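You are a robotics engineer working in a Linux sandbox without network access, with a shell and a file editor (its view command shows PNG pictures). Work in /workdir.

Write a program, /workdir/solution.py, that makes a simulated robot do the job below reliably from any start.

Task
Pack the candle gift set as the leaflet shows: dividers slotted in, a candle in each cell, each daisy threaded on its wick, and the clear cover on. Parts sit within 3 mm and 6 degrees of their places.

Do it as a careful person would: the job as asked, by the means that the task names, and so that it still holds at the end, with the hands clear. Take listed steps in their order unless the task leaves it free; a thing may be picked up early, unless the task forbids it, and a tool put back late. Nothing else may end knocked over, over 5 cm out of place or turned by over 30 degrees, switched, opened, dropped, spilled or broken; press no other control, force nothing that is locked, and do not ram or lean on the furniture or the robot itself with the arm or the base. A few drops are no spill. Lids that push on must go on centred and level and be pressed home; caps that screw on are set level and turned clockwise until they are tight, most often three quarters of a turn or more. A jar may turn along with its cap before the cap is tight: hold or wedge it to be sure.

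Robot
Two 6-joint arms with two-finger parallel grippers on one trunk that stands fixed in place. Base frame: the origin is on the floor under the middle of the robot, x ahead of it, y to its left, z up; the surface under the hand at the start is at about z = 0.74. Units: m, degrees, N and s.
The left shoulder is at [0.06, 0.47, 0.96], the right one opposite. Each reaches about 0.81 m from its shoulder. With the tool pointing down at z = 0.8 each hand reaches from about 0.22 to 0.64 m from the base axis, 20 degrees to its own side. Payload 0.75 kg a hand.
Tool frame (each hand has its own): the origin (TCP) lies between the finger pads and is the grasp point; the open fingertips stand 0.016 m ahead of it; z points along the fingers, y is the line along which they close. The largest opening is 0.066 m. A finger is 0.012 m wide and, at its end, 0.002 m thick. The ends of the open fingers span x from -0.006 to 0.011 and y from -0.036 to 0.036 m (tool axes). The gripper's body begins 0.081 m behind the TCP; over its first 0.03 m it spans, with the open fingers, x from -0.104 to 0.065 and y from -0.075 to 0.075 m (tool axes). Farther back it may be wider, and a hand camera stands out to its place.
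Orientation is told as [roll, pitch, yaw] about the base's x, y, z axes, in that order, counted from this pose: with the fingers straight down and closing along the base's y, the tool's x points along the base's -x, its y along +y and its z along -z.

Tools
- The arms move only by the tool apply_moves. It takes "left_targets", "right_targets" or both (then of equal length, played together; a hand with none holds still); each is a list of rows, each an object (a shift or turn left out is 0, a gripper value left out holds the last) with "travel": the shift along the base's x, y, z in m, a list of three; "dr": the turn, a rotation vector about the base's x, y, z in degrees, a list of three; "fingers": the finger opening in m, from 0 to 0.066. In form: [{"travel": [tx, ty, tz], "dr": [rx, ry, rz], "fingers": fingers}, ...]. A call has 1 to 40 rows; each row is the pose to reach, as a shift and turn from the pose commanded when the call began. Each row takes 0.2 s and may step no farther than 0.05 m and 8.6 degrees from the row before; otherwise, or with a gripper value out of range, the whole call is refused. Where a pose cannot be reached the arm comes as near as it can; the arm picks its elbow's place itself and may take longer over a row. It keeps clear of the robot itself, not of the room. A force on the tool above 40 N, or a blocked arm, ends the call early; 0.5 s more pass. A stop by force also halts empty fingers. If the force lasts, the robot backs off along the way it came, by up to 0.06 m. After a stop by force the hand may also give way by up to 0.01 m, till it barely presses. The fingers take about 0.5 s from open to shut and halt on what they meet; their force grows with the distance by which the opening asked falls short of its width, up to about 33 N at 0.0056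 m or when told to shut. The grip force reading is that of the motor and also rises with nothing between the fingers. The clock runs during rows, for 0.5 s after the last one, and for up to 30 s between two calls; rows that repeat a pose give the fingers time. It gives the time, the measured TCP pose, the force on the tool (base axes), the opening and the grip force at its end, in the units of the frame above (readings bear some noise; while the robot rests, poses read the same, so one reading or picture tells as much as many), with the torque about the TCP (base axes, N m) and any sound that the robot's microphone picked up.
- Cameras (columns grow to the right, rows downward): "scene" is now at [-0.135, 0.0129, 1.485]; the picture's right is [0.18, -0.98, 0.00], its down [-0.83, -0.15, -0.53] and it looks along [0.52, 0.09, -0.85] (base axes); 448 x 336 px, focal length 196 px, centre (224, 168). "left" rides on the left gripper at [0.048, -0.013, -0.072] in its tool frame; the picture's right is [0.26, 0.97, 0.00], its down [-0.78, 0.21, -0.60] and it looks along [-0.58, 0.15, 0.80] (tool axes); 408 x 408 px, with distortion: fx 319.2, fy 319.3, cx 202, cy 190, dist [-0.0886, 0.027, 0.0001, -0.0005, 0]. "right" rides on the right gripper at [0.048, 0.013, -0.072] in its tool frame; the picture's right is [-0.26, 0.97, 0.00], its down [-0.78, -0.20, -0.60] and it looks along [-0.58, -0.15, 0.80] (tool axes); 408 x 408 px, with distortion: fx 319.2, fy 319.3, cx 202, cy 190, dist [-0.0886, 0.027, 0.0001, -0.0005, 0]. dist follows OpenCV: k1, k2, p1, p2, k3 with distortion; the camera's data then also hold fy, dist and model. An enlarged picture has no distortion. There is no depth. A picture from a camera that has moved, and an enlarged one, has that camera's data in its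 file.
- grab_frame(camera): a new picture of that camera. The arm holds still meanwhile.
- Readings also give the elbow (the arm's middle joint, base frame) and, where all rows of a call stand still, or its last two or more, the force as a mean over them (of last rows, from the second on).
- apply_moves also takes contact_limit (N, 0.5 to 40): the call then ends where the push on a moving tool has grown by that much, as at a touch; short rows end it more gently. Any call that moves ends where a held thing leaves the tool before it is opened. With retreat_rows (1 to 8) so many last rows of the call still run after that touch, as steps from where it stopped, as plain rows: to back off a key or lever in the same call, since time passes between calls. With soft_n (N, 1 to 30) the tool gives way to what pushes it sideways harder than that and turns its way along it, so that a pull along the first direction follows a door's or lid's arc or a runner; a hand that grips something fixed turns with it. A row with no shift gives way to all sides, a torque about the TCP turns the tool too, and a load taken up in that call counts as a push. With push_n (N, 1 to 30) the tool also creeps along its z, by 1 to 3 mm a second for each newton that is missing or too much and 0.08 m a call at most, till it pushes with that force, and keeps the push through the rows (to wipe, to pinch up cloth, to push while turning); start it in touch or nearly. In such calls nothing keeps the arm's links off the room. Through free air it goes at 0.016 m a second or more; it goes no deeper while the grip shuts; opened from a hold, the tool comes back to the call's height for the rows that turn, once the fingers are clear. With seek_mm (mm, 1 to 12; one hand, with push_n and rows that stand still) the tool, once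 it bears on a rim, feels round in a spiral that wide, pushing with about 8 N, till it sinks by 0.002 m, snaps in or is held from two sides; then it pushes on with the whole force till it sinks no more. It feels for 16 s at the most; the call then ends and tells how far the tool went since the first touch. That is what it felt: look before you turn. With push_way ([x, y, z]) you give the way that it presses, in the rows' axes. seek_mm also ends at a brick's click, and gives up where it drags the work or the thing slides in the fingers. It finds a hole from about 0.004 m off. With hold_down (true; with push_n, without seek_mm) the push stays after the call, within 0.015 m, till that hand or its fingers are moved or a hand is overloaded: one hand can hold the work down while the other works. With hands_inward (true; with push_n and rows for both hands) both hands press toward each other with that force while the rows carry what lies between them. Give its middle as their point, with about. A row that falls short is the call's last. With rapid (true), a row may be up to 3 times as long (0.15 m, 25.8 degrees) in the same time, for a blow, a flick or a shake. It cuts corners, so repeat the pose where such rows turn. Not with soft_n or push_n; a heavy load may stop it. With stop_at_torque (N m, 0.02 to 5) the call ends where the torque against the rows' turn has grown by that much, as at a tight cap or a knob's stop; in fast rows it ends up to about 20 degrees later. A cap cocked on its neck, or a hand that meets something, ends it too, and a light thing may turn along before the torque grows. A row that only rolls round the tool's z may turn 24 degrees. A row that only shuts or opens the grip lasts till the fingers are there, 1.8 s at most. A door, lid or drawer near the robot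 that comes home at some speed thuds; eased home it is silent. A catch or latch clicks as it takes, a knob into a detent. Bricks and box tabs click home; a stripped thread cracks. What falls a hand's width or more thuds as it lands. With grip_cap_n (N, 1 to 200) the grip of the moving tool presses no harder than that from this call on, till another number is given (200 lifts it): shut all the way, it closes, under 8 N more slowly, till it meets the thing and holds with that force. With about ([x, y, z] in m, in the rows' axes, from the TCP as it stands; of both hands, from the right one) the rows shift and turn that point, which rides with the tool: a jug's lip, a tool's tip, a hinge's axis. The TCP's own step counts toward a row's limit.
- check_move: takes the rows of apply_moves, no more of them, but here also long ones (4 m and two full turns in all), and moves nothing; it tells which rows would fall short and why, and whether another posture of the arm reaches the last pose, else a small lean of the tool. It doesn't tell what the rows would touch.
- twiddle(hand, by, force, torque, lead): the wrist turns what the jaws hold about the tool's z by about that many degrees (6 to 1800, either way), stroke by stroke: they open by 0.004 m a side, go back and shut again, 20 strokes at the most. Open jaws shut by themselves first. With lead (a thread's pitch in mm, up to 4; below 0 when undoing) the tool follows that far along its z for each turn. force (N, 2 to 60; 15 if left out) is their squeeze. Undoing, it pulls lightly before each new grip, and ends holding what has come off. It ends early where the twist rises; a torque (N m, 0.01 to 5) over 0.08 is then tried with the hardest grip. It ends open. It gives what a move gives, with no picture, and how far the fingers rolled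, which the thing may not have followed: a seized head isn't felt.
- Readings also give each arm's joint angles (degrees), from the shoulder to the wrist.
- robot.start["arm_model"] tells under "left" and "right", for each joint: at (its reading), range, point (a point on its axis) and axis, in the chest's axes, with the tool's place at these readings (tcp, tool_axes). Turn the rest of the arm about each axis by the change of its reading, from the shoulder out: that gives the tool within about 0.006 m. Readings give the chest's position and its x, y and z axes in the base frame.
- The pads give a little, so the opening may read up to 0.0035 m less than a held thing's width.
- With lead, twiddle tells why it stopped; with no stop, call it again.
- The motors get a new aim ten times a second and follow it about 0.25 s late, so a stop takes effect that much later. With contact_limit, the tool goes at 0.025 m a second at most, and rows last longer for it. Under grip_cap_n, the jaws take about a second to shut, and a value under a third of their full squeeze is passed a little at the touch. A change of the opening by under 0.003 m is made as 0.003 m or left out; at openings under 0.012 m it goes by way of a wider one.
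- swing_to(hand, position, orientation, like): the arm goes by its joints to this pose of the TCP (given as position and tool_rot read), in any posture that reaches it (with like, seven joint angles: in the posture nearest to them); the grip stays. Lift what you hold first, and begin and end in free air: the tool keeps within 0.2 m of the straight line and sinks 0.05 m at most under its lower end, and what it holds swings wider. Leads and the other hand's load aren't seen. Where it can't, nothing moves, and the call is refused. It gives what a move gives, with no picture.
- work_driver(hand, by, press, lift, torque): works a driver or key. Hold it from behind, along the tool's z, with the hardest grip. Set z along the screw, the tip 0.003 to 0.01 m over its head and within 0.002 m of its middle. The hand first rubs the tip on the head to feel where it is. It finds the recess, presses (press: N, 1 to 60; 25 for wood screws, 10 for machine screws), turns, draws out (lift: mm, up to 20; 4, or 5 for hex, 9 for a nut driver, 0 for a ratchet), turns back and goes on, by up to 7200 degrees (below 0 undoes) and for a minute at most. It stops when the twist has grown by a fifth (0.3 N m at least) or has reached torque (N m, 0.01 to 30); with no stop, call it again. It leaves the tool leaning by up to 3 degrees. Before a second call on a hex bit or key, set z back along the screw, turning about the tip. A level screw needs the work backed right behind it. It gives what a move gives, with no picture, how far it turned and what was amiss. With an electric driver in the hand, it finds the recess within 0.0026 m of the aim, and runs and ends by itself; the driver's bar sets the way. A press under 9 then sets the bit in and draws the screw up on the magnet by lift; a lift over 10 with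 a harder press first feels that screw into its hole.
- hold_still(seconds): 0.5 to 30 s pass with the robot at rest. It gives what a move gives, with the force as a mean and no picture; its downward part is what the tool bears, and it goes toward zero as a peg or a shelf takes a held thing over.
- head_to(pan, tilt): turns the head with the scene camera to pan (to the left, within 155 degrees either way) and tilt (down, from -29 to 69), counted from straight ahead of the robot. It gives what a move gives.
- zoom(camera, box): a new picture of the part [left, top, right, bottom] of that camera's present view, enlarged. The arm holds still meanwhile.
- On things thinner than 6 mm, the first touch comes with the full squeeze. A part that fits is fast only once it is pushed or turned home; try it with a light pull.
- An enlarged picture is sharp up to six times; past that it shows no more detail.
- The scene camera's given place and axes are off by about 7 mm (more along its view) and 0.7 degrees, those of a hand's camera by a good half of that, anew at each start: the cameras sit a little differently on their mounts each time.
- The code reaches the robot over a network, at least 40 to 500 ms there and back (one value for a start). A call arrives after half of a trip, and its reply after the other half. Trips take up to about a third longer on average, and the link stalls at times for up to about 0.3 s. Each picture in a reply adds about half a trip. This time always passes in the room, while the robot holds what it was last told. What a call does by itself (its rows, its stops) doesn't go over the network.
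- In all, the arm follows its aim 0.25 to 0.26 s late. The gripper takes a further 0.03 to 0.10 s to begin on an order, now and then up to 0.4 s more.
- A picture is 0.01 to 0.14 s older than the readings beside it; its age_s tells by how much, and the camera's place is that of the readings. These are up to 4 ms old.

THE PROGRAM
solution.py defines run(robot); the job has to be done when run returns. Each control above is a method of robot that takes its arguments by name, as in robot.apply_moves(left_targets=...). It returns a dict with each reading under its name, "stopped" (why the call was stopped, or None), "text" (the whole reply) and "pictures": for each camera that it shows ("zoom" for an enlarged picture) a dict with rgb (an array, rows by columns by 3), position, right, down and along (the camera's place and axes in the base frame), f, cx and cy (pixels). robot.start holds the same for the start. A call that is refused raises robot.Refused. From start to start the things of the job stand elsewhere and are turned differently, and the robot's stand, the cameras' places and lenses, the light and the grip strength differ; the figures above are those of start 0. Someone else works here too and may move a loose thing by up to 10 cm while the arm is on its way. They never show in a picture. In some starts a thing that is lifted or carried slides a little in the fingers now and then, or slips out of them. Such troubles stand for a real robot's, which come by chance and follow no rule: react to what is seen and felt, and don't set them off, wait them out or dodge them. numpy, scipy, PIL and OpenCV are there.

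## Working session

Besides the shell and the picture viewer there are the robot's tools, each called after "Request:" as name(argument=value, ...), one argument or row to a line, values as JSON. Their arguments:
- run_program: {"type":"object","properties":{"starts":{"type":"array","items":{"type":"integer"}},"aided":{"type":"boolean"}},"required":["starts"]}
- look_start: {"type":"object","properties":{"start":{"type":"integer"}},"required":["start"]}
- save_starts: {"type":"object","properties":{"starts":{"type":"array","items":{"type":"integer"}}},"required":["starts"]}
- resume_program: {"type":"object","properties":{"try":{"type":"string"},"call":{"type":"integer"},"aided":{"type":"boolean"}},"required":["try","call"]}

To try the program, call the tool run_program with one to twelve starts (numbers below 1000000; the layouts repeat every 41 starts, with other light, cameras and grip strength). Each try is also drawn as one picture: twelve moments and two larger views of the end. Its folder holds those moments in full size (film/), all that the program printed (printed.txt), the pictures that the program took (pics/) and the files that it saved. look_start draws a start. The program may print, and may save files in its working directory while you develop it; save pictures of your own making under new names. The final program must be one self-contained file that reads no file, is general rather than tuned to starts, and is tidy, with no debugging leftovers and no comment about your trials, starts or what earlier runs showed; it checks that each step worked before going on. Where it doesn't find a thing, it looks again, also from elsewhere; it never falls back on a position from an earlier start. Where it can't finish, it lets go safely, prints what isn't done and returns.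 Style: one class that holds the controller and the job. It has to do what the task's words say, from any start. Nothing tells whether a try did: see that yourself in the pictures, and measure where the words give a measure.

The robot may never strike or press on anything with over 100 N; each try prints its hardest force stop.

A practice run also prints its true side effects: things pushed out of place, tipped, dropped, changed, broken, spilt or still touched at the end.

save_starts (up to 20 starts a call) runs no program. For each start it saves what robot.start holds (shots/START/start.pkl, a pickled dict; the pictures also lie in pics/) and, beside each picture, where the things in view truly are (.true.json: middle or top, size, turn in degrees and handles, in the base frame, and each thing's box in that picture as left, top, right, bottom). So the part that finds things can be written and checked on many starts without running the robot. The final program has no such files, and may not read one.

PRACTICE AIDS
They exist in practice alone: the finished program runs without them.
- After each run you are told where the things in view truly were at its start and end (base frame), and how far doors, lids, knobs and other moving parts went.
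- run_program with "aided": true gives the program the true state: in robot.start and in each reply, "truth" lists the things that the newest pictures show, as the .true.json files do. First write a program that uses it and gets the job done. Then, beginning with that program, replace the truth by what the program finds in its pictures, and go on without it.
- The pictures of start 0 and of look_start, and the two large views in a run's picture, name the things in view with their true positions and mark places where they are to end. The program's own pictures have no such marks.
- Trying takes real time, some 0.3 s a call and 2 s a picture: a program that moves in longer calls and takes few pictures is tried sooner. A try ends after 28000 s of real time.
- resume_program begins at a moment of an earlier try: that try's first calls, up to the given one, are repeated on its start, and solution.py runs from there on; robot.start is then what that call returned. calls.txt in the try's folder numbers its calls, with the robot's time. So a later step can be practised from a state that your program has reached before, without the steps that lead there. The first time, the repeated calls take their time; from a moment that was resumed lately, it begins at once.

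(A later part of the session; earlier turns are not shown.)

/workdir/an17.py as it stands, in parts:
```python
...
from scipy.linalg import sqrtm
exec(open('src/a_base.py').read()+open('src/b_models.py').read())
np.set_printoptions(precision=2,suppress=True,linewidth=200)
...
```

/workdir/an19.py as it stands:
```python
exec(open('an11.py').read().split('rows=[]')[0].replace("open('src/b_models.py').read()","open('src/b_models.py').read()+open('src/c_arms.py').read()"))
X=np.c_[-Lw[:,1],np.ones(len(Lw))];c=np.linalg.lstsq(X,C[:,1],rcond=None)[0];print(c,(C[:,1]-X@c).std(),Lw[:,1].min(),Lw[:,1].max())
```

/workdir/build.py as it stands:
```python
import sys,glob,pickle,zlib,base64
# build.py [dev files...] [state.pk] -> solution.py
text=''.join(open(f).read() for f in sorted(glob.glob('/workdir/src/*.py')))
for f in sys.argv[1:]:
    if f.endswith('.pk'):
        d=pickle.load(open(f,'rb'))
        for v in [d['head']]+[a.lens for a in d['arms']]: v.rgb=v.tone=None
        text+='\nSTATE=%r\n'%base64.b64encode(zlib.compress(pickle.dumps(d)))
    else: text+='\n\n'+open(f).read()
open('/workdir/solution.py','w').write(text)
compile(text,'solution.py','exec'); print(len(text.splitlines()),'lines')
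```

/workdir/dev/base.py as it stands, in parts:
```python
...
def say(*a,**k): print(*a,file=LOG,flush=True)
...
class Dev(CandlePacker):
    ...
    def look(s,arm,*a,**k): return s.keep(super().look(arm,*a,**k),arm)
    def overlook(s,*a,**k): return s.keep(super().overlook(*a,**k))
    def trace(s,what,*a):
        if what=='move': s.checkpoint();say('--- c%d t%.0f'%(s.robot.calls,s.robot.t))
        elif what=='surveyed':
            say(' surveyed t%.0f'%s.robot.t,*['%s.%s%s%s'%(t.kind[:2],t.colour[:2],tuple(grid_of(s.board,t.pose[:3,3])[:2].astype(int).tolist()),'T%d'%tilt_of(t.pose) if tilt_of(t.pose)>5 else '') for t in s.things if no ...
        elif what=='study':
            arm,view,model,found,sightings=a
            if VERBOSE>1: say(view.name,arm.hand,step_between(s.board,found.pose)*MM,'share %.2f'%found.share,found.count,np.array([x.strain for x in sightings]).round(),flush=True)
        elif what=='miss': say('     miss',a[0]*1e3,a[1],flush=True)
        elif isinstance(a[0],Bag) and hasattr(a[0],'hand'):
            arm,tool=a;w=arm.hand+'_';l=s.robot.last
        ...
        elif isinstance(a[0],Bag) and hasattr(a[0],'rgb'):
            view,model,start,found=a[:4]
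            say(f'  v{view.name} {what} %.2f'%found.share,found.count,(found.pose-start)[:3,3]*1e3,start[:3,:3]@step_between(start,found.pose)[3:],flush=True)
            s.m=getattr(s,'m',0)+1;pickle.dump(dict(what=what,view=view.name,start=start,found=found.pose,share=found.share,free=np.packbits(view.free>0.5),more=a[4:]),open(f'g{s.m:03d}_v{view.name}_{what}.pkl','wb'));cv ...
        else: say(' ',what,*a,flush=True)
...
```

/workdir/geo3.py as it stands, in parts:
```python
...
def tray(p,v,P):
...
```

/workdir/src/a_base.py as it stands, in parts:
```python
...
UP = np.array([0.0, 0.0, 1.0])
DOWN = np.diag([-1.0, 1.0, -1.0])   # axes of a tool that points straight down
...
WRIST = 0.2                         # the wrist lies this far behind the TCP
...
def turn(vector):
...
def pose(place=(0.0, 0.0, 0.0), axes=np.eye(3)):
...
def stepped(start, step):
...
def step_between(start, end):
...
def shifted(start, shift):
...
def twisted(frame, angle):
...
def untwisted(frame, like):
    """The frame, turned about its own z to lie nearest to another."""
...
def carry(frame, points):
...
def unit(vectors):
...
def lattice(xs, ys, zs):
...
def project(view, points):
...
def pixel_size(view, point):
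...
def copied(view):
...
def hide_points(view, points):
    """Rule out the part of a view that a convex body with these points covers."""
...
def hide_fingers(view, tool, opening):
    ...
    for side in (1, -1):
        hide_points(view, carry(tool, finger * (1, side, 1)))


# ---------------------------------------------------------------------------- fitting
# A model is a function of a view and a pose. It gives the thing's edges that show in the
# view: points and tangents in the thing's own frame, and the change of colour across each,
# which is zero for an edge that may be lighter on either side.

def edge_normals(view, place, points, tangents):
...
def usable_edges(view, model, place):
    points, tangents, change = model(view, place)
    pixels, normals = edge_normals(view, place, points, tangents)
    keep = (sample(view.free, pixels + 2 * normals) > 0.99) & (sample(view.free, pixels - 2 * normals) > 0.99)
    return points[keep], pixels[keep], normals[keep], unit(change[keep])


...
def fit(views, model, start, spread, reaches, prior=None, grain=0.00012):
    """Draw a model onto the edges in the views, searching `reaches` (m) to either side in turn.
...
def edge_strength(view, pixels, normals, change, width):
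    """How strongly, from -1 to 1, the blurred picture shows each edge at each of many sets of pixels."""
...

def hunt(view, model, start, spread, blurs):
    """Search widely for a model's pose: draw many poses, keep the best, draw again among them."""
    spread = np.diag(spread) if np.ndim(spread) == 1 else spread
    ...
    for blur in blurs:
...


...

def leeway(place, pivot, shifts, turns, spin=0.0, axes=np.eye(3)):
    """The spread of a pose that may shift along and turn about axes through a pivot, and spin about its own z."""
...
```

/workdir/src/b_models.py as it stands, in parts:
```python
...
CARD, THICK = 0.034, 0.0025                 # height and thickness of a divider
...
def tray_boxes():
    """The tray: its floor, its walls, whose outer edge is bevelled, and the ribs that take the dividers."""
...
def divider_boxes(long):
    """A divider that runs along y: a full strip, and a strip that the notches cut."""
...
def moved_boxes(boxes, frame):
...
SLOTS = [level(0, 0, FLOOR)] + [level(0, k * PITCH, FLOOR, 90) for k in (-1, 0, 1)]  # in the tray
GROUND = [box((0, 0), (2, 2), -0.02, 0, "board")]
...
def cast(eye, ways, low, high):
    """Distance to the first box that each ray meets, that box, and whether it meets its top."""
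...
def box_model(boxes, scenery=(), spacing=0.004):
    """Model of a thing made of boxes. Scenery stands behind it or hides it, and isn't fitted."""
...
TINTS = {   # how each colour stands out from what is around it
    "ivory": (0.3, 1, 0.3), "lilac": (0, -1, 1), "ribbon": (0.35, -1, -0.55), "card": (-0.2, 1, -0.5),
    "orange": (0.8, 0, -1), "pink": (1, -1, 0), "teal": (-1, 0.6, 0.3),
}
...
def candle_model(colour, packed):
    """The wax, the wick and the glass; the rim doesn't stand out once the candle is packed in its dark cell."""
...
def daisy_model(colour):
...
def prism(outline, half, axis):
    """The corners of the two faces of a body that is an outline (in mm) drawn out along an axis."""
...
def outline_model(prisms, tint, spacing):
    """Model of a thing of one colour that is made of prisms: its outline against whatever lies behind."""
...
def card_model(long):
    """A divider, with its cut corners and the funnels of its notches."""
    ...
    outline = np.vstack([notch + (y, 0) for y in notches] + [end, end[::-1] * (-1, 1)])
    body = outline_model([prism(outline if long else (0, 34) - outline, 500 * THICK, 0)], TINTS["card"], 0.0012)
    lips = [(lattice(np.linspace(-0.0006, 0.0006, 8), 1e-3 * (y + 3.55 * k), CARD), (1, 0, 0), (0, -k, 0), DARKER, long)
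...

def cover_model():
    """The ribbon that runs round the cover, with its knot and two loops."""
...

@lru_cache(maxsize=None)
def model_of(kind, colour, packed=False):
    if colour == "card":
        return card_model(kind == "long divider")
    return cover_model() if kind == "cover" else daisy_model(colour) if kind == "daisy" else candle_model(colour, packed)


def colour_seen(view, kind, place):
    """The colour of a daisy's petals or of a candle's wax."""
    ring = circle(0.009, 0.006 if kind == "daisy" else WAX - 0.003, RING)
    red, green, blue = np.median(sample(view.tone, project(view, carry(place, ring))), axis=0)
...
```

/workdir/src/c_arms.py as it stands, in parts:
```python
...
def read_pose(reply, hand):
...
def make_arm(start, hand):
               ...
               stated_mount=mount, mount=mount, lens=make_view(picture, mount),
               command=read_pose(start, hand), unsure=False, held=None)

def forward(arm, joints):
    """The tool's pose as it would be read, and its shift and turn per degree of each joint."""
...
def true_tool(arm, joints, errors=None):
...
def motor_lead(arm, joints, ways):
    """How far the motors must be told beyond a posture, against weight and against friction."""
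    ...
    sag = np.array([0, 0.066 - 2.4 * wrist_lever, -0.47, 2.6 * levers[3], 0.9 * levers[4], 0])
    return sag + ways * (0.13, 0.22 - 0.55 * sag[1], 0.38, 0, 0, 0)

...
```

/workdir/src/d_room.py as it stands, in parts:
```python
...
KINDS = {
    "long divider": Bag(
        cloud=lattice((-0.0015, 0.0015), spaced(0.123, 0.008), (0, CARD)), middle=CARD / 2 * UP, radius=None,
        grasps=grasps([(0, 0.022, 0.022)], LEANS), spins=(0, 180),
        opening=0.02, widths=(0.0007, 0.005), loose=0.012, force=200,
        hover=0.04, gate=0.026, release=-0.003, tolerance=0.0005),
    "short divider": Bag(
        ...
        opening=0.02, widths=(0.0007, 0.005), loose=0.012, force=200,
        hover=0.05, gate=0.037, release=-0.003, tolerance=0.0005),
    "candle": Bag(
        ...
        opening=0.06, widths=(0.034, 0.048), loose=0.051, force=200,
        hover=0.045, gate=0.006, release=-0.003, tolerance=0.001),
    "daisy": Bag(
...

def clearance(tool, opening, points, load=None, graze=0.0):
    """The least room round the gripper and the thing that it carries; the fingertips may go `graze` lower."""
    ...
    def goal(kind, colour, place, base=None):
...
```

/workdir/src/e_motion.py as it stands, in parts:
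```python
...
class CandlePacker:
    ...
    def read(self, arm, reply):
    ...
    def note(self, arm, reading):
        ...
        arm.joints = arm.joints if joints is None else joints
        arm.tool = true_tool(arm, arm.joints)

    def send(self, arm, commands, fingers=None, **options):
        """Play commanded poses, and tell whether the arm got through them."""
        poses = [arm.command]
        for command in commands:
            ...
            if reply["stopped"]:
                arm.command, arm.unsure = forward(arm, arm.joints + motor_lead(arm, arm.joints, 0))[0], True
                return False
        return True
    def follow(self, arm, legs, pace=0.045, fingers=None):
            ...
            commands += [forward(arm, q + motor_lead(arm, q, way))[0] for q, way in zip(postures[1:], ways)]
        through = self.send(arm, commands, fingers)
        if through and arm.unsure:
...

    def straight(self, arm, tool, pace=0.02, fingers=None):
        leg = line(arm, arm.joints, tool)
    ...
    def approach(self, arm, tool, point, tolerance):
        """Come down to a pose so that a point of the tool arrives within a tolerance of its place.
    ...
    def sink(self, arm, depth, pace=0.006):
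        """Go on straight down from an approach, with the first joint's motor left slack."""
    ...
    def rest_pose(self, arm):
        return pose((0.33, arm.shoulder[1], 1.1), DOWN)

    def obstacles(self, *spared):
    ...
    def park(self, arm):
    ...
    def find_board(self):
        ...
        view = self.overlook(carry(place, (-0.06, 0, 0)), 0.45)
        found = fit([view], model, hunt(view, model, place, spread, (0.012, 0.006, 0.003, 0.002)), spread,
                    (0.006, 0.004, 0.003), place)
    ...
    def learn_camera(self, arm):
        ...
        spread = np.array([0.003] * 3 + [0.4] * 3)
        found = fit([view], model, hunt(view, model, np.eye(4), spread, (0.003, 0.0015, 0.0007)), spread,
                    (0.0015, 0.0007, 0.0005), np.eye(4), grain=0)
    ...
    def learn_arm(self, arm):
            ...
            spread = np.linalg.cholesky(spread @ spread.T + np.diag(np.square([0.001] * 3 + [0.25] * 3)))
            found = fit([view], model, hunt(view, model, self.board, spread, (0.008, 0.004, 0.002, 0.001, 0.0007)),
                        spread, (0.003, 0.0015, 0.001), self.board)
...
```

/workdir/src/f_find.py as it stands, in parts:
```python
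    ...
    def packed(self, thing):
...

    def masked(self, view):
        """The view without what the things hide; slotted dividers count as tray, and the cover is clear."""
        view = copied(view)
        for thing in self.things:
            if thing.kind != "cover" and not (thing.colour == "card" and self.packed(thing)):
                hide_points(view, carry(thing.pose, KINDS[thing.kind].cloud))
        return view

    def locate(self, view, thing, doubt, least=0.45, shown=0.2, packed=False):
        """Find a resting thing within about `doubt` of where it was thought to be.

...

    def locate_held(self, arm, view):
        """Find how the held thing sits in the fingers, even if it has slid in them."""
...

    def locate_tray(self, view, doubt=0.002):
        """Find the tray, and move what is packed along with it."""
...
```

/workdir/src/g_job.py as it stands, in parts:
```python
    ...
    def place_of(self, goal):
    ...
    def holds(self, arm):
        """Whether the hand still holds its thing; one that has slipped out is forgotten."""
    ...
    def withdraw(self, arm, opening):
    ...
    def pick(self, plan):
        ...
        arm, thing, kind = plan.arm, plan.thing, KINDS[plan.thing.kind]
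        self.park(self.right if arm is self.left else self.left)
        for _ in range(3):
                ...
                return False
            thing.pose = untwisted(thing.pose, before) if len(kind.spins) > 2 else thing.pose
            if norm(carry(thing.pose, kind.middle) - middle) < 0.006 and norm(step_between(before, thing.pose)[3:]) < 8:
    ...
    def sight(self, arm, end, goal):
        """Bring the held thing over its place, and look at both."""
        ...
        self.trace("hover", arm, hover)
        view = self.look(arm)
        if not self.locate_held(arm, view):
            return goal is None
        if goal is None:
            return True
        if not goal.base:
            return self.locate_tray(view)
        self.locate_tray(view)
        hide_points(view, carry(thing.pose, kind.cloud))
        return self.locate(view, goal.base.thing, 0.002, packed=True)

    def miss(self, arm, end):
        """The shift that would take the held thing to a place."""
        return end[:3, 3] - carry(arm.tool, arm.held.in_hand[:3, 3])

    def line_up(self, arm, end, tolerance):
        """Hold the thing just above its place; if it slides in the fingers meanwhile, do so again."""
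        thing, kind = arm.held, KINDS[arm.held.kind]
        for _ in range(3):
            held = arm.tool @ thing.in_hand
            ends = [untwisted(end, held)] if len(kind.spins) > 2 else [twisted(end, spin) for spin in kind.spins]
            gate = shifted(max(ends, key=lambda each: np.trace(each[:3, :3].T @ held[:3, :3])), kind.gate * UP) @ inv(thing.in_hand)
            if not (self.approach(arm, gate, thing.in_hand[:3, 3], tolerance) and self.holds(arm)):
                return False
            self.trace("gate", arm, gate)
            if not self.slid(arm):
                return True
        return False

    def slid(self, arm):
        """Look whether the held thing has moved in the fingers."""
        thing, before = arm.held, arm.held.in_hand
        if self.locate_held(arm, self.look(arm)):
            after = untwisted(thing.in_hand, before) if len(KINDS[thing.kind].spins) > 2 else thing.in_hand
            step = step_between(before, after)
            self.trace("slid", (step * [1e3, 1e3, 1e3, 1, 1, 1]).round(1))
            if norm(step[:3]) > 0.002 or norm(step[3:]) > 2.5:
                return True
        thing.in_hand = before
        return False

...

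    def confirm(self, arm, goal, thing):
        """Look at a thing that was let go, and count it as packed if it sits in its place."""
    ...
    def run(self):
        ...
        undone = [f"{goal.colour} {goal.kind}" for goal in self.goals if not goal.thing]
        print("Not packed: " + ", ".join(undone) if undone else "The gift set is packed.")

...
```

```bash
cd /workdir; grep STOP runs/030_start6/log.txt | cut -c1-330; sed -n '/plan candle/,$p' runs/030_start13/log.txt | grep  'plan\|confirm\|FAIL\|sunk' | cut -c1-110 | head -70;  sed -n '/plan cover/,$p' runs/030_start13/log.txt | grep -v '  miss\|try \|locate'| cut -c1-150 | head -30
```

```text
   STOP call 159 stopped in row 7 (left hand): the force on the tool passed its limit at 43 N (the readings are from after the stop); the commanded pose is now the measured one | time_s: 270.6 ; left_position: [0.5609, 0.2363, 0.8097] ; left_tool_rot: [-1.9, -6.1, 2.8] ; left_wrist_force: [-4.7, 2.6, 3.4] ; left_moment: [-0.1, -
  plan candle lilac left direct [ -53. -177.   -0.] 0
  c229 t450 left sunk [ 1.7  -1.07  1.24] [0. 0. 0.] lean 18 open 40.3 None None
  confirm True [ 1.1 -0.4  0.7  0.  -0.1 30.3]
  plan candle ivory right direct [  65. -200.    0.] 0
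  c246 t482 right sunk [ 1.59  0.63 -0.26] [ 0. -0.  0.] lean 35 open 41.6 None None
  confirm True [ 1.4  0.3  0.3 -0.  -0.  29.3]
  plan candle ivory left direct [ -52. -276.   -0.] 0
  c264 t520 left sunk [ 1.62 -1.16  0.68] [ 0.  0. -0.] lean 34 open 40.9 None None
  confirm True [ 1.6 -1.2  0.4  0.2  0.1 45.8]
  plan candle ivory left direct [-203. -249.   -0.] 0
  c279 t549 left sunk [-2.44  1.03  2.05] [ 0. -0. -0.] lean 8 open 40.7 None None
  confirm True [-1.7  0.8  1.2  0.9  0.4 45.6]
  plan candle ivory left direct [-160. -330.   -0.] 0
  c295 t580 left sunk [ 1.52 -1.51  0.52] [-0. -0. -0.] lean 35 open 40.7 None None
  confirm True [ 1.6 -1.4  0.2 -0.1  0.1 29.9]
  plan candle ivory right relay [  35. -391.    0.] 0
  c311 t608 right sunk [ 0.13  0.17 -0.35] [-0.  0. -0.] lean 0 open 40.5 None None
  plan candle ivory left direct [-195. -225.    0.] 0
  c326 t640 left sunk [ 0.89 -1.5   0.14] [-0. -0.  0.] lean 28 open 40.7 None None
  confirm True [ 0.8 -1.5  0.1 -0.2 -0.  44.6]
  plan candle ivory right relay [-101. -412.    5.] 83
  c342 t673 right sunk [0.29 1.07 0.22] [-0. -0. -0.] lean 45 open 41.8 None None
  plan candle ivory left direct [-195. -224.    0.] 0
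  c358 t707 left sunk [ 0.45 -1.05  1.37] [ 0.  0. -0.] lean 1 open 38.9 None None
  confirm True [  0.3  -0.4   1.6   0.1  -0.1 165.4]
  plan candle lilac right relay [  30. -266.    0.] 0
  c374 t736 right sunk [ 0.26  0.31 -0.34] [-0. -0. -0.] lean 18 open 40.7 None None
  plan candle lilac left direct [-195. -225.    0.] 0
  c390 t770 left sunk [ 1.27 -1.75  0.38] [-0. -0. -0.] lean 28 open 40.7 None None
  confirm True [ 0.6 -1.5 -0.1 -0.4 -0.1 44.7]
  plan daisy orange left direct [-183. -151.   -0.] 0
  c406 t799 left sunk [-0.64 -0.73  7.92] [ 0. -0.  0.] lean 7 open 25.7 None None
  confirm True [ 0.8 -0.7 -0.6  0.1 -0.1 -9.7]
  plan daisy pink left direct [  8. 170.  -0.] 0
  c424 t832 left sunk [ 0.23 -0.9   8.01] [-0. -0. -0.] lean 10 open 26.0 None None
  confirm True [ -0.7  -0.4  -0.7   0.3  -0.2 -75.4]
  plan daisy teal left direct [-195.   84.   -0.] 0
  c439 t857 left sunk [-0.19 -0.29  8.25] [-0. -0. -0.] lean 1 open 26.0 None None
  confirm True [  0.7  -0.7  -0.8   0.4   0.3 -44.6]
  plan daisy teal left direct [ 83. 174.  -0.] 0
  c456 t887 left sunk [ 0.36 -0.25  7.71] [-0.  0.  0.] lean 15 open 26.0 None None
  confirm True [ -0.3  -0.   -0.8   0.    0.1 -45.8]
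  plan daisy pink left direct [-128. -249.   -0.] 0
  c474 t920 left sunk [ 0.28 -0.27  8.6 ] [0. 0. 0.] lean 27 open 26.0 None None
  confirm True [  0.5  -0.9  -0.7   0.2  -0.2 -15.1]
  plan daisy orange left direct [-191.  282.   -0.] 0
  c489 t946 left sunk [-0.31  0.05  7.92] [ 0.  0. -0.] lean 0 open 26.0 None None
  confirm True [  -0.6    0.3    0.1    0.2   -0.3 -105.6]
  plan cover ribbon left direct [-21. 407.  -3.] 4
  c514 t1004 left sunk [-1.98  1.15 -0.07] [-0. -0.  0.] lean 4 open 21.6 None None
  FAILED cover ribbon 0
  plan cover ribbon left direct [-23. 408.  -3.] 4
  c548 t1072 left sunk [-1.48  0.09  0.15] [-0.  0.  0.] lean 4 open 21.6 None None
  FAILED cover ribbon 1
  plan cover ribbon left direct [-25. 407.  -2.] 4
  c582 t1140 left sunk [-2.07  0.94  0.15] [ 0. -0.  0.] lean 4 open 21.6 None None
  FAILED cover ribbon 2
  plan cover ribbon left direct [-27. 409.  -2.] 4
  c616 t1209 left sunk [-2.11 -0.25 -0.3 ] [-0.  0.  0.] lean 4 open 21.6 None None
  FAILED cover ribbon 3
  plan cover ribbon left direct [-29. 409.  -2.] 4
  c650 t1277 left sunk [-2.42  0.66 -0.1 ] [-0. -0. -0.] lean 4 open 21.6 None None
  FAILED cover ribbon 4
  plan cover ribbon left direct [-21. 407.  -3.] 4
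  c496 t960 left at grasp [-1.28  0.1   0.47] [-0.08  0.32 -0.14] lean 4 open 49.7 0.2 [0.9, 0.3, 2.3]
  c497 t961 left gripped [-1.08 -0.1   0.07] [-0.09  0.22 -0.14] lean 4 open 21.6 32.8 [0.6, 0.3, 4.8]
  c498 t963 left lifted [-2.45 -1.02 -3.9 ] [-0.27  0.53 -0.26] lean 4 open 21.6 32.8 [0.4, 0.2, -6.9]
  c499 t971 left hover [-0.28  0.92 -2.08] [ 0.22  0.32 -0.1 ] lean 0 open 21.6 33.1 [1.6, -1.2, 0.9]
  v168 held 0.62 122 [ 0.17  0.13 -0.84] [ 0.12 -0.02 -0.09]
  v168 tray 0.39 132 [ 0.04  0.02 -0.53] [ 0.01 -0.16  0.03]
  c501 t975 left hover [-1.04  1.23 -2.62] [ 0.44  0.4  -0.19] lean 0 open 21.6 32.9 [12.1, -7.5, -0.1]
  v169 held 0.62 118 [ 0.19 -0.06 -0.1 ] [-0.14 -0.11 -0.07]
  v169 tray 0.36 126 [ 0.09  0.18 -0.31] [0.04 0.07 0.1 ]
  v170 tray 0.89 717 [ 0.33 -0.39 -0.22] [-0.1  -0.05 -0.06]
  c505 t986 left hover [-2.57 -1.22 -1.3 ] [ 0.17  0.19 -0.11] lean 0 open 21.6 33.1 [10.9, -6.5, -0.8]
  v171 held 0.59 113 [-0.18 -0.07  0.18] [-0.03 -0.    0.1 ]
  v171 tray 0.37 127 [-0.34  0.21 -0.78] [0.04 0.05 0.04]
  c507 t990 left hover [-1.96 -1.34 -2.51] [0.24 0.39 0.1 ] lean 0 open 21.6 32.6 [12.0, -7.7, -0.5]
  v172 held 0.59 112 [ 0.26 -0.06 -0.2 ] [-0.06 -0.07 -0.09]
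  v172 tray 0.38 130 [-0.28  0.34 -0.52] [0.01 0.04 0.1 ]
  c509 t998 left hover [-1.49  0.14 -1.87] [ 0.12  0.27 -0.1 ] lean 4 open 21.6 33.1 [1.5, 0.5, 0.4]
  v173 held 0.53 102 [ 0.54 -0.12  0.5 ] [-0.19 -0.17  0.21]
  c511 t1002 left gate [-1.94  0.49 -1.54] [-0.05  0.4   0.01] lean 4 open 21.6 32.7 [1.8, 0.9, 0.7]
  v174 held 0.57 110 [ 0.06 -0.02  0.06] [-0.01 -0.03  0.02]
  slid [-0.1  0.   0.1  0.   0.   0. ]
  v175 held 0.57 114 [ 0.08 -0.07  0.06] [-0.06 -0.04  0.01]
  slid [-0.1  0.1  0.1  0.1  0.   0. ]
  c514 t1004 left sunk [-1.98  1.15 -0.07] [-0. -0.  0.] lean 4 open 21.6 None None
  FAILED cover ribbon 0
  v176 tray 0.91 746 [ 0.01  0.11 -0.21] [-0.08 -0.04  0.01]
 surveyed t1014 co.ri(-23, 408) lack 0 0 0
--- c527 t1014
  plan cover ribbon left direct [-23. 408.  -3.] 4
```

```bash
cd /workdir; grep -n -i 'cover\|co\.ri' runs/030_start13/log.txt | cut -c1-100 | head -20; sed -n '/plan daisy/,$p' runs/030_start13/log.txt | tail -45 | cut -c1-150 | head -30
```

```text
6:  try cover 0.58 [-16. 412.  -9.] 0.0
44: surveyed t95 lo.ca(-107, 0) sh.ca(-148, -155) sh.ca(-148, 0) sh.ca(-148, 155) co.ri(-21, 406) ca
128:  try cover 0.58 [-16. 420.  -9.] 0.0
170: surveyed t231 lo.ca(-106, -1) sh.ca(-148, -155) sh.ca(-148, 0) sh.ca(-148, 155) co.ri(-21, 407)
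625:  plan cover ribbon left direct [-21. 407.  -3.] 4
652:  FAILED cover ribbon 0
654:  try cover 0.65 [-16. 420.  -9.] 0.0
656: surveyed t1014 co.ri(-23, 408) lack 0 0 0
658:  plan cover ribbon left direct [-23. 408.  -3.] 4
685:  FAILED cover ribbon 1
687:  try cover 0.63 [-16. 420.  -9.] 0.0
689: surveyed t1082 co.ri(-25, 407) lack 0 0 0
691:  plan cover ribbon left direct [-25. 407.  -2.] 4
718:  FAILED cover ribbon 2
720:  try cover 0.57 [-24. 420.  -9.] 0.0
722: surveyed t1150 co.ri(-27, 409) lack 0 0 0
724:  plan cover ribbon left direct [-27. 409.  -2.] 4
751:  FAILED cover ribbon 3
753:  try cover 0.72 [-24. 420.  -9.] 0.0
755: surveyed t1219 co.ri(-29, 409) lack 0 0 0
  c613 t1207 left gate [-0.9  -0.63 -2.  ] [-0.16  0.39 -0.39] lean 4 open 21.6 33.0 [1.1, 0.6, -0.7]
  v228 held 0.59 112 [0.1  0.03 0.12] [ 0.06 -0.03  0.01]
  slid [-0.1 -0.   0.1 -0.1  0.   0. ]
  v229 held 0.59 110 [ 0.11 -0.03  0.14] [-0.   -0.03  0.01]
  slid [-0.1  0.   0.1 -0.   0.   0. ]
  c616 t1209 left sunk [-2.11 -0.25 -0.3 ] [-0.  0.  0.] lean 4 open 21.6 None None
  FAILED cover ribbon 3
  v230 tray 0.90 741 [ 0.01  0.06 -0.22] [-0.08 -0.04  0.  ]
  try cover 0.72 [-24. 420.  -9.] 0.0
  v238 locate 0.80 201 [ -5.37 -11.29   6.63] [-3.84  0.02  3.8 ]
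 surveyed t1219 co.ri(-29, 409) lack 0 0 0
--- c629 t1219
  plan cover ribbon left direct [-29. 409.  -2.] 4
  v239 locate 0.69 172 [-2.14 -0.04  1.71] [0.18 0.13 0.56]
  c632 t1232 left at grasp [-0.46  0.88 -0.63] [-0.14  0.43 -0.17] lean 4 open 50.6 0.0 [1.5, 0.7, 2.9]
  c633 t1234 left gripped [-0.46  0.58 -1.23] [-0.15  0.33 -0.06] lean 4 open 21.6 32.9 [1.9, 2.2, 7.3]
  c634 t1235 left lifted [-1.22 -0.04 -5.2 ] [-0.34  0.54 -0.18] lean 4 open 21.6 33.1 [1.0, 1.4, -6.5]
  c635 t1243 left hover [-1.87  1.43 -3.01] [0.19 0.2  0.17] lean 0 open 21.6 33.0 [0.9, -0.1, 0.8]
  v240 held 0.62 114 [ 0.15  0.26 -0.75] [ 0.19 -0.03  0.01]
  v240 tray 0.38 129 [-0.28  0.21 -0.43] [ 0.   -0.02  0.19]
  c637 t1247 left hover [-0.97  0.06 -1.27] [0.18 0.27 0.18] lean 0 open 21.6 33.3 [11.0, -7.3, -0.9]
  v241 held 0.63 119 [ 0.11 -0.14 -0.04] [-0.22 -0.11  0.01]
  v241 tray 0.39 135 [-0.48  0.11 -0.36] [ 0.03 -0.18  0.05]
  v242 tray 0.90 742 [-0.02 -0.07 -0.2 ] [-0.08 -0.05  0.  ]
  c641 t1258 left hover [-2.02 -1.14 -1.72] [ 0.16  0.37 -0.11] lean 0 open 21.6 33.0 [12.4, -8.0, 0.2]
  v243 held 0.61 117 [ 0.2  -0.08 -0.05] [-0.04 -0.09 -0.07]
  v243 tray 0.33 112 [-0.25  0.33 -0.42] [0.02 0.03 0.16]
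  c643 t1263 left hover [-1.27 -0.65 -4.76] [ 0.32  0.59 -0.18] lean 0 open 21.6 33.0 [14.0, -9.5, -0.5]
  v244 held 0.58 106 [-0.05  0.06  0.02] [ 0.15 -0.01  0.05]
  v244 tray 0.33 110 [-0.43  0.31 -0.51] [0.   0.07 0.13]
```

```bash
cd /workdir; sed -n '/plan candle/,/plan cover/p' runs/030_start13/log.txt | grep  'gate\|sunk\|miss' | cut -c1-100 | awk '/miss/{m=m" "$2" "$3" "$4" "$5;next}{print $0,m;m=""}' | sed 's/  */ /g' | cut -c1-200| head -40; python3 show.py 030_start13 'f*_v168_*' 'f*_v170_*' 'f*_v167_*' cols=4 size=408
```

```text
 c226 t448 left gate [ 0.48 -0.29 1.78] [0.23 0.23 0.05] lean 18 open 40.3 32.7 [0.3, -1.3, 1.1] [1.69 0.03 2.53] [ [-0.03 1.54 -0.18] [ [1.22 1.11 3.12] [0.23 [2.41 0.16 3.42] [0.44 [-0.25 -0.11 -1.7
 c229 t450 left sunk [ 1.7 -1.07 1.24] [0. 0. 0.] lean 18 open 40.3 None None 
 c243 t480 right gate [ 0.99 -0.06 -0.12] [-0.35 0.14 -0.15] lean 35 open 41.6 32.8 [1.3, 1.2, 1.9 [2.02 0.64 3.86] [-0.36 [-0.24 0.93 0.14] [-0.35
 c246 t482 right sunk [ 1.59 0.63 -0.26] [ 0. -0. 0.] lean 35 open 41.6 None None 
 c261 t518 left gate [ 0.57 -0.25 0.67] [0.35 0.44 0.18] lean 35 open 40.9 32.6 [0.9, -0.6, 1.6] [1.12 0.58 2.25] [ [1.12 1.74 1.16] [ [-0.09 -0.16 -0.64] [0.35
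 c264 t520 left sunk [ 1.62 -1.16 0.68] [ 0. 0. -0.] lean 34 open 40.9 None None 
 c276 t547 left gate [-0.48 -0.52 -0.48] [0.4 0.12 0.04] lean 8 open 40.7 33.2 [0.9, 0.0, 0.6] [0.37 0.48 0.47] [0.4
 c279 t549 left sunk [-2.44 1.03 2.05] [ 0. -0. -0.] lean 8 open 40.7 None None 
 c292 t578 left gate [ 0.61 -0.25 -0.67] [-0.12 0.32 -0.08] lean 35 open 40.7 32.9 [1.9, -0.3, 2.2 [1.3 1.74 1.08] [-0. [-0.45 0.16 0.68] [-0.12
 c295 t580 left sunk [ 1.52 -1.51 0.52] [-0. -0. -0.] lean 35 open 40.7 None None 
 c308 t606 right gate [-0.25 0.04 -0.33] [-0.54 0.06 0.05] lean 0 open 40.5 33.3 [0.6, 2.1, 1.8] [ 0.56 -0.01 0.32]
 c311 t608 right sunk [ 0.13 0.17 -0.35] [-0. 0. -0.] lean 0 open 40.5 None None 
 c323 t638 left gate [-0.13 -0.32 -0.87] [-0.1 0.14 -0.04] lean 28 open 40.7 33.1 [0.9, -1.3, 1.7 [-0.01 0.49 0.87] [-0.1
 c326 t640 left sunk [ 0.89 -1.5 0.14] [-0. -0. 0.] lean 28 open 40.7 None None 
 c339 t671 right gate [ 0.32 0.81 -1.09] [-0.13 -0.04 0.04] lean 45 open 41.8 33.0 [-0.8, -0.1, 0 [-0.78 -0.07 1.09] [-0.13
 c342 t673 right sunk [0.29 1.07 0.22] [-0. -0. -0.] lean 45 open 41.8 None None 
 c355 t705 left gate [-0.46 -0.44 0.2 ] [0.19 0.28 0.07] lean 1 open 38.7 32.7 [2.0, 0.1, 1.1] [1.15 0.67 1.6 ] [ 0.52 0.54 -0.21]
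 c358 t707 left sunk [ 0.45 -1.05 1.37] [ 0. 0. -0.] lean 1 open 38.9 None None 
 c371 t734 right gate [-0.81 -0.03 -0.57] [-0.28 0.16 0.13] lean 18 open 40.7 33.0 [0.6, 0.8, 1.7 [ 0.77 -0.65 0.57]
 c374 t736 right sunk [ 0.26 0.31 -0.34] [-0. -0. -0.] lean 18 open 40.7 None None 
 c387 t768 left gate [-0.45 -0.08 0.16] [-0.11 0.17 -0.12] lean 28 open 40.7 32.3 [1.9, -0.8, 2.1 [1.19 1.62 0.86] [-0.03 [ 0.46 0.45 -0.16]
 c390 t770 left sunk [ 1.27 -1.75 0.38] [-0. -0. -0.] lean 28 open 40.7 None None 
 c403 t796 left gate [-0.26 -0.14 0.46] [0.14 0.11 0.11] lean 8 open 25.7 12.4 [0.9, -0.6, 2.1] [-0.67 0.83 0.23] [0.23 [ 0.15 0.27 -0.47]
 c406 t799 left sunk [-0.64 -0.73 7.92] [ 0. -0. 0.] lean 7 open 25.7 None None 
 c421 t830 left gate [ 0.12 -0.79 0.66] [ 0.13 -0.14 -0.03] lean 10 open 26.0 12.3 [1.6, -1.3, 2.0 [0.93 0.14 0.14] [ [0.95 0.21 0.24] [ [-1.49 0.36 0.34] [ [-0.56 0.52 -0.66] [
 c424 t832 left sunk [ 0.23 -0.9 8.01] [-0. -0. -0.] lean 10 open 26.0 None None 
 c436 t855 left gate [-0.25 -0.18 -0.25] [0.37 0.43 0.01] lean 1 open 26.0 12.6 [0.6, -0.2, 2.3] [0.25 0.29 0.23] [0.37
 c439 t857 left sunk [-0.19 -0.29 8.25] [-0. -0. -0.] lean 1 open 26.0 None None 
 c453 t885 left gate [ 0.31 -0.6 0.68] [-0.02 0.19 -0. ] lean 15 open 26.0 12.9 [1.8, -0.5, 3.0 [1.31 1.03 1.14] [ [-0.83 0.04 -0.87] [ [-0.52 0.4 -0.67] [-0.02
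 c456 t887 left sunk [ 0.36 -0.25 7.71] [-0. 0. 0.] lean 15 open 26.0 None None 
 c471 t918 left gate [ 0.44 -0.3 0.18] [0.33 0.16 0. ] lean 27 open 26.0 16.1 [1.7, -0.6, 2.8] [-0.56 0.49 0.43] [-0.01 [1.37 0.53 1.05] [0.38 [ 0.84 -0.57 -0.47] [-0.43 -0.05 -0.16] [0.33
 c474 t920 left sunk [ 0.28 -0.27 8.6 ] [0. 0. 0.] lean 27 open 26.0 None None 
 c486 t944 left gate [-0.35 0.1 -0.46] [ 0.16 0.28 -0.1 ] lean 0 open 26.0 12.5 [2.9, -0.7, 2.9] [0.46 0.04 0.46] [
 c489 t946 left sunk [-0.31 0.05 7.92] [ 0. 0. -0.] lean 0 open 26.0 None None 
```

View /workdir/tmp/a.png

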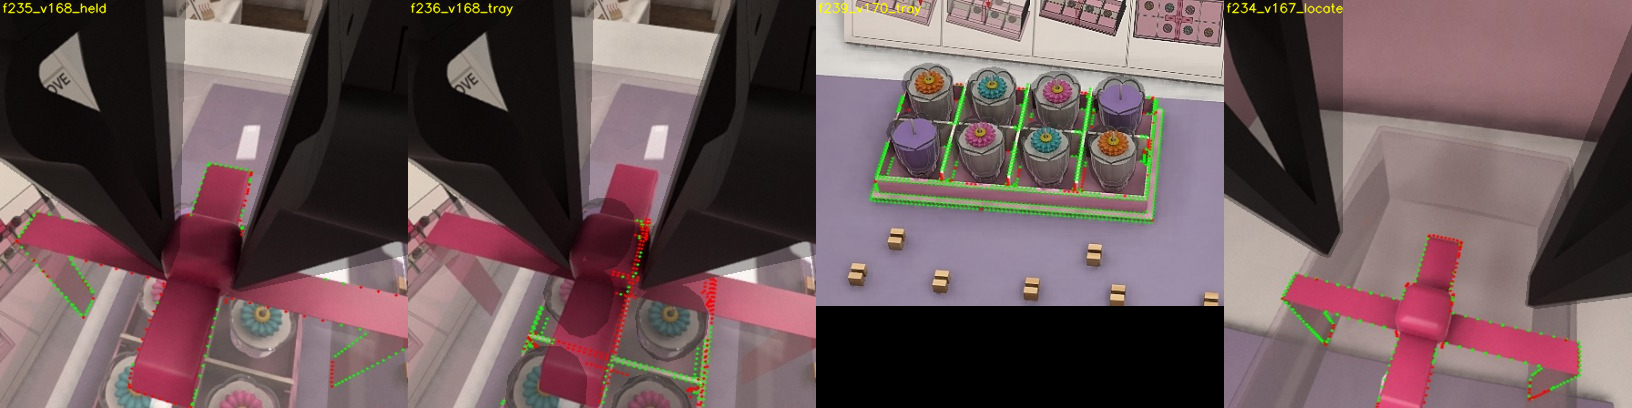

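```bash
cd /workdir; cat > tmp/ed.py <<'EOF'
def edit(path,*pairs):
    p='/workdir/'+path;s=open(p).read()
    for a,b in zip(pairs[::2],pairs[1::2]):
        if isinstance(a,tuple):
            i=s.index(a[0]);j=s.index(a[1],i) if a[1] else len(s);s=s[:i]+b+s[j:]
        else:
            assert s.count(a)==1,(path,a,s.count(a));s=s.replace(a,b)
    open(p,'w').write(s)
EOF
python3 - <<'EOF'
exec(open('/workdir/tmp/ed.py').read())
edit('src/a_base.py',('def hunt(','def leeway('),'''def hunt(views, model, start, spread, blurs):
    """Search widely for a model's pose: draw many poses, keep the best, draw again among them."""
    spread = np.diag(spread) if np.ndim(spread) == 1 else spread
    chance = np.random.default_rng(0)
    draws, place = 1.3 * chance.standard_normal((2500, spread.shape[1])), start
    for blur in blurs:
        steps, merit = draws @ spread.T, -0.2 * (draws ** 2).sum(1)
        turns = Rotation.from_rotvec(steps[:, 3:], degrees=True).as_matrix()
        for view in views:
            points, _, normals, change = usable_edges(view, model, place)
            some = chance.permutation(len(points))[:250]
            if len(some):
                pixels = project(view, carry(start, points[some] @ turns.transpose(0, 2, 1) + steps[:, None, :3]))
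                width = max(blur / pixel_size(view, start[:3, 3]), 0.7)
                merit += edge_strength(view, pixels, normals[some], change[some], width).sum(1)
        best = draws[np.argsort(-merit)[:40]]
        place = stepped(start, spread @ best[0])
        scatter = chance.standard_normal((1000, 40)) @ (best - best.mean(0)) / 40 ** 0.5
        draws = np.vstack([best, best[chance.integers(0, 20, 1000)] + 0.8 * scatter])
    return place


def find(views, model, start, spread, blur, grain=0.00012):
    """Hunt for a model from a given blur down, and then fit it."""
    place = hunt(views, model, start, spread, blur * np.array([1, 0.5, 0.25, 0.15]))
    return fit(views, model, place, spread, blur * np.array([0.4, 0.2, 0.12]), start, grain)


''',
'''        hide_points(view, carry(tool, finger * (1, side, 1)))
''','''        hide_points(view, carry(tool, finger * (1, side, 1)))


def hide_gripper(view, tool, opening):
    hide_fingers(view, tool, opening)
    hide_points(view, carry(tool, lattice((-0.105, 0.07), (-0.075, 0.075), (-0.07, -WRIST))))
''',
'''    points, tangents, change = model(view, place)
    pixels, normals = edge_normals(view, place, points, tangents)
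    keep =''','''    points, tangents, change = model(view, place)
    pixels, normals = edge_normals(view, place, points, tangents)
    keep =''')
edit('src/b_models.py',('''    body = outline_model([prism(outline if long''','def cover_model'),'''    return outline_model([prism(outline if long else (0, 34) - outline, 500 * THICK, 0)], TINTS["card"], 0.0012)


def ribbon_prisms():
    """The ribbon that runs round the cover, with its knot and two loops."""
    strips = [[(-69.1, 82), (69.1, 82), (69.1, 81), (-69.1, 81)]]
    strips += [[(x, 2.5), (x, 82), (x * 0.99, 82), (x * 0.99, 2.5)] for x in (-69.1, 69.1)]
    loop = np.array([(8, 86), (8, 92), (35, 95), (40, 92), (41, 88), (39, 84), (35, 83)])
    knot = [(-10, 82), (-10, 97), (-6, 101), (6, 101), (10, 97), (10, 82)]
    return [prism(strip, 7, 1) for strip in strips] + [prism(loop * (k, 1), 8, 0) for k in (1, -1)] + [prism(knot, 10, 0)]


''',('def cover_model','def colour_seen'),'''@lru_cache(maxsize=None)
def model_of(kind, colour, packed=False):
    if kind == "cover":
        return outline_model(ribbon_prisms(), TINTS[colour], 0.0025)
    if colour == "card":
        return card_model(kind == "long divider")
    return daisy_model(colour) if kind == "daisy" else candle_model(colour, packed)


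''',('@lru_cache(maxsize=None)\ndef tray_model',None),'''def fitted_tray(slots):
    return tray_boxes() + [part for k in slots for part in moved_boxes(divider_boxes(k == 0), SLOTS[k])]


@lru_cache(maxsize=None)
def tray_model(slots):
    return box_model(fitted_tray(slots), GROUND)


def screened(model, boxes, frame):
    """A model without the edges that some boxes hide."""
    low, high = (np.array([b[k] for b in boxes]) for k in (0, 1))

    def shown(view, place):
        points, tangents, change = model(view, place)
        eye = carry(inv(frame), view.pose[:3, 3])
        ways = carry(inv(frame) @ place, points) - eye
        keep = cast(eye, unit(ways), low, high)[0] > norm(ways, axis=1) + 0.002
        return points[keep], tangents[keep], change[keep]

    return shown
''')
edit('src/c_arms.py','return sag + ways * (0.13, 0.22 - 0.55 * sag[1], 0.38, 0, 0, 0)','return sag + ways * np.array([0.13, 0.22 - 0.55 * sag[1], 0.38, 0, 0, 0])',
 'command=read_pose(start, hand), unsure=False, held=None','command=read_pose(start, hand), held=None')
edit('src/d_room.py','hover=0.045, gate=0.006, release=-0.003','hover=0.045, gate=0.007, release=0.0',
 'hover=0.04, gate=0.026, release=-0.003','hover=0.04, gate=0.026, release=-0.002','hover=0.05, gate=0.037, release=-0.003','hover=0.05, gate=0.037, release=-0.002')
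edit('src/e_motion.py',
'''                arm.command, arm.unsure = forward(arm, arm.joints + motor_lead(arm, arm.joints, 0))[0], True
''','''                arm.command = forward(arm, arm.joints)[0]
''',('        through = self.send(arm, commands, fingers)','    def straight'),'''        return self.send(arm, commands, fingers)

''',
'''        arm.tool = true_tool(arm, arm.joints)

    def send''','''        arm.tool = true_tool(arm, arm.joints)
        if arm.held:
            arm.held.pose = arm.tool @ arm.held.in_hand

    def send''',
'''        return pose((0.33, arm.shoulder[1], 1.1), DOWN)
''','''        """Out of the way, with the hand's camera looking across the board."""
        return pose((0.33, arm.shoulder[1], 1.1), turn((0, 0, -74 * np.sign(arm.shoulder[1]))) @ DOWN)

    def other(self, arm):
        return self.right if arm is self.left else self.left
''',
'hunt(view, model, place, spread','hunt([view], model, place, spread','hunt(view, model, np.eye(4)','hunt([view], model, np.eye(4)','hunt(view, model, self.board','hunt([view], model, self.board')
edit('src/f_find.py',('    def masked(','    def locate('),'''    def masked(self, view):
        """The view without what the things hide; slotted dividers count as tray, and the cover is clear."""
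        view = copied(view)
        for thing in self.things:
            if not (thing.colour == "card" and self.packed(thing)):
                for solid in ribbon_prisms() if thing.kind == "cover" else [KINDS[thing.kind].cloud]:
                    hide_points(view, carry(thing.pose, solid.reshape(-1, 3)))
        return view

''',('    def locate_held(','    def locate_tray('),'''    def watch(self, arm):
        """Views of an arm's work from the head and from the resting hand, each set right by the tray."""
        middle, views = carry(self.tray, 0.04 * UP), []
        for view in self.overlook(middle, 0.17), self.look(self.other(arm), (middle + arm.tool[:3, 3]) / 2, 0.13):
            for doubt in (0.01, 0.002):
                clear = self.masked(view)
                hide_gripper(clear, arm.tool, arm.opening)
                found = find([clear], self.tray_edges(), self.tray, doubt * np.repeat((1, 70), 3), doubt / 2 + 0.002)
                self.trace("watch", clear, self.tray_edges(), self.tray, found)
                view.pose = self.tray @ inv(found.pose) @ view.pose
            hide_gripper(view, arm.tool, arm.opening)
            views += [view] * (found.share > 0.5)
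        return views

    def locate_held(self, arm, views):
        """Find how the held thing sits in the fingers, even if it has slid in them."""
        thing = arm.held
        start, pivot = thing.pose, carry(inv(thing.in_hand), (0.002, 0, 0.01))
        model, fits = screened(model_of(thing.kind, thing.colour), fitted_tray(self.slots()), self.tray), []
        for doubt in (0.0015, 0.005):
            spread = leeway(start, pivot, (doubt, 0.0003, doubt), (200 * doubt, 1200 * doubt, 200 * doubt),
                            10 * (thing.kind == "candle"), arm.tool[:3, :3])
            fits.append(find(views, model, start, spread, 0.002 + 0.2 * doubt))
        found = fits[1] if fits[1].share > fits[0].share + 0.08 else fits[0]
        for view in views: self.trace("held" + "w" * (found is fits[1]), view, model, start, found, thing.kind, thing.colour, view is not views[0])
        if found.share > 0.4:
            thing.pose, thing.in_hand = found.pose, inv(arm.tool) @ found.pose
        return found.share > 0.4

    def slots(self):
        return tuple(k for k, goal in enumerate(self.goals[:4]) if goal.thing)

    def tray_edges(self):
        return tray_model(self.slots())

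''')
edit('src/g_job.py','self.park(self.right if arm is self.left else self.left)','self.park(self.other(arm))',
('''        view = self.look(arm)
        if not self.locate_held(arm, view):''','    def confirm('),'''        view = self.look(arm)
        if goal is None:
            self.locate_held(arm, [view])
            return True
        if not goal.base:
            return self.locate_tray(view) and self.locate_held(arm, [view] + self.side_views(arm, goal))
        if not self.locate_held(arm, [view]):
            return False
        self.locate_tray(view)
        hide_points(view, carry(thing.pose, kind.cloud))
        return self.locate(view, goal.base.thing, 0.002, packed=True)

    def side_views(self, arm, goal):
        """The hand's own camera sees too little of a divider or of the cover."""
        return self.watch(arm) if goal and goal.colour in ("card", "ribbon") else []

    def miss(self, arm, end):
        """The step from a place to the held thing, which may be turned in any way that leaves it the same."""
        thing, spins = arm.held, KINDS[arm.held.kind].spins
        ends = [untwisted(end, thing.pose)] if len(spins) > 2 else [twisted(end, spin) for spin in spins]
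        return min((step_between(each, thing.pose) for each in ends), key=lambda step: norm(step[3:]))

    def line_up(self, arm, end, goal):
        """Hold the thing just above its place, and look whether it is truly there."""
        thing, kind = arm.held, KINDS[arm.held.kind]
        tolerance = kind.tolerance if goal or thing.colour == "card" else 0.003
        for _ in range(4):
            gate = shifted(thing.pose @ inv(stepped(np.eye(4), self.miss(arm, end))), kind.gate * UP)
            if not (self.approach(arm, gate @ inv(thing.in_hand), thing.in_hand[:3, 3], tolerance) and self.holds(arm)):
                return False
            self.trace("gate", arm, gate @ inv(thing.in_hand))
            self.locate_held(arm, [self.look(arm)] + self.side_views(arm, goal))
            miss = step_between(gate, thing.pose)
            self.trace("lined", (miss * [1e3, 1e3, 1e3, 1, 1, 1]).round(1))
            if np.abs(miss[:2]).max() < tolerance + 0.0007 and norm(miss[3:5]) < 2.5:
                return True
        return False

    def deliver(self, arm, end, goal=None):
        """Put the held thing in its goal, or down on the board, and tell whether it was let go."""
        thing, kind = arm.held, KINDS[arm.held.kind]
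        if not self.sight(arm, end, goal):
            return False
        end, release = (self.place_of(goal), kind.release) if goal else (end, min(kind.release, 0))
        if not self.line_up(arm, end, goal):
            return False
        self.sink(arm, (thing.pose - end)[2, 3] - release)
        if not self.holds(arm):
            return False
        self.trace("sunk", arm, shifted(arm.tool, (end - thing.pose)[:3, 3]))
        if views := self.side_views(arm, goal):
            self.locate_held(arm, [self.look(arm)] + views)
        miss = self.miss(arm, end)
        self.trace("seated", (miss * [1e3, 1e3, 1e3, 1, 1, 1]).round(1))
        if miss[2] > max(release, 0) + 0.0035:
            self.straight(arm, shifted(arm.tool, kind.hover * UP))
            return False
        thing.pose, arm.held = stepped(thing.pose, -miss * (0, 0, 1, 1, 1, 0)), None
        self.withdraw(arm, kind.loose)
        return True

''')
edit('dev/base.py',"            say(f'  v{view.name} {what} %.2f'","            if not (len(a)>6 and a[6]): say(f'  v{view.name} {what} %.2f'")
open('/workdir/dev/div.py','w').write('''class Div(Dev):
    def advance(s,goal):
        if goal.kind=='candle': raise RuntimeError('dividers done')
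        return super().advance(goal)
def run(robot):
    s=Div(robot);t=time.process_time()
    try: s.run()
    except Exception:
        import traceback;say(traceback.format_exc());print(traceback.format_exc()[-600:])
    say('END t%.0f'%s.robot.t);print('t%.0f cpu %.0f'%(s.robot.t,time.process_time()-t),'tries',[g.tries for g in s.goals[:4]])
''')
EOF
sed -i 's/        print("Not packed: " + ", ".join(undone) if undone else "The gift set is packed.")/        print("Not packed: " + ", ".join(undone)[:60] if undone else "The gift set is packed.")/' src/g_job.py
python3 build.py dev/base.py dev/div.py
```

```text
1616 lines
```

```bash
cd /workdir; python3 - <<'EOF'
exec(open('/workdir/tmp/ed.py').read())
edit('src/g_job.py',('    def miss(','    def line_up('),'',
'gate = shifted(thing.pose @ inv(stepped(np.eye(4), self.miss(arm, end))), kind.gate * UP)','gate = shifted(matching(end, thing), kind.gate * UP)',
('        miss = self.miss(arm, end)\n','        self.withdraw(arm, kind.loose)'),'''        miss = (thing.pose - end)[:3, 3]
        self.trace("seated", (step_between(matching(end, thing), thing.pose) * [1e3, 1e3, 1e3, 1, 1, 1]).round(1))
        if miss[2] > max(release, 0) + 0.0035:
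            self.straight(arm, shifted(arm.tool, kind.hover * UP))
            return False
        thing.pose, arm.held = shifted(matching(end, thing), miss * (1, 1, 0)), None
''',
'thing.pose = untwisted(thing.pose, before) if len(kind.spins) > 2 else thing.pose','thing.pose = untwisted(thing.pose, before) if len(kind.spins) > 2 else thing.pose')
edit('src/d_room.py','def clearance(','''def matching(place, thing):
    """A place, turned to lie nearest to a thing in a way that leaves the thing the same."""
    spins = KINDS[thing.kind].spins
    if len(spins) > 2:
        return untwisted(place, thing.pose)
    return max((twisted(place, spin) for spin in spins), key=lambda each: each[:3, 0] @ thing.pose[:3, 0])


def clearance(''')
EOF
python3 build.py dev/base.py dev/div.py
```

```text
1618 lines
```

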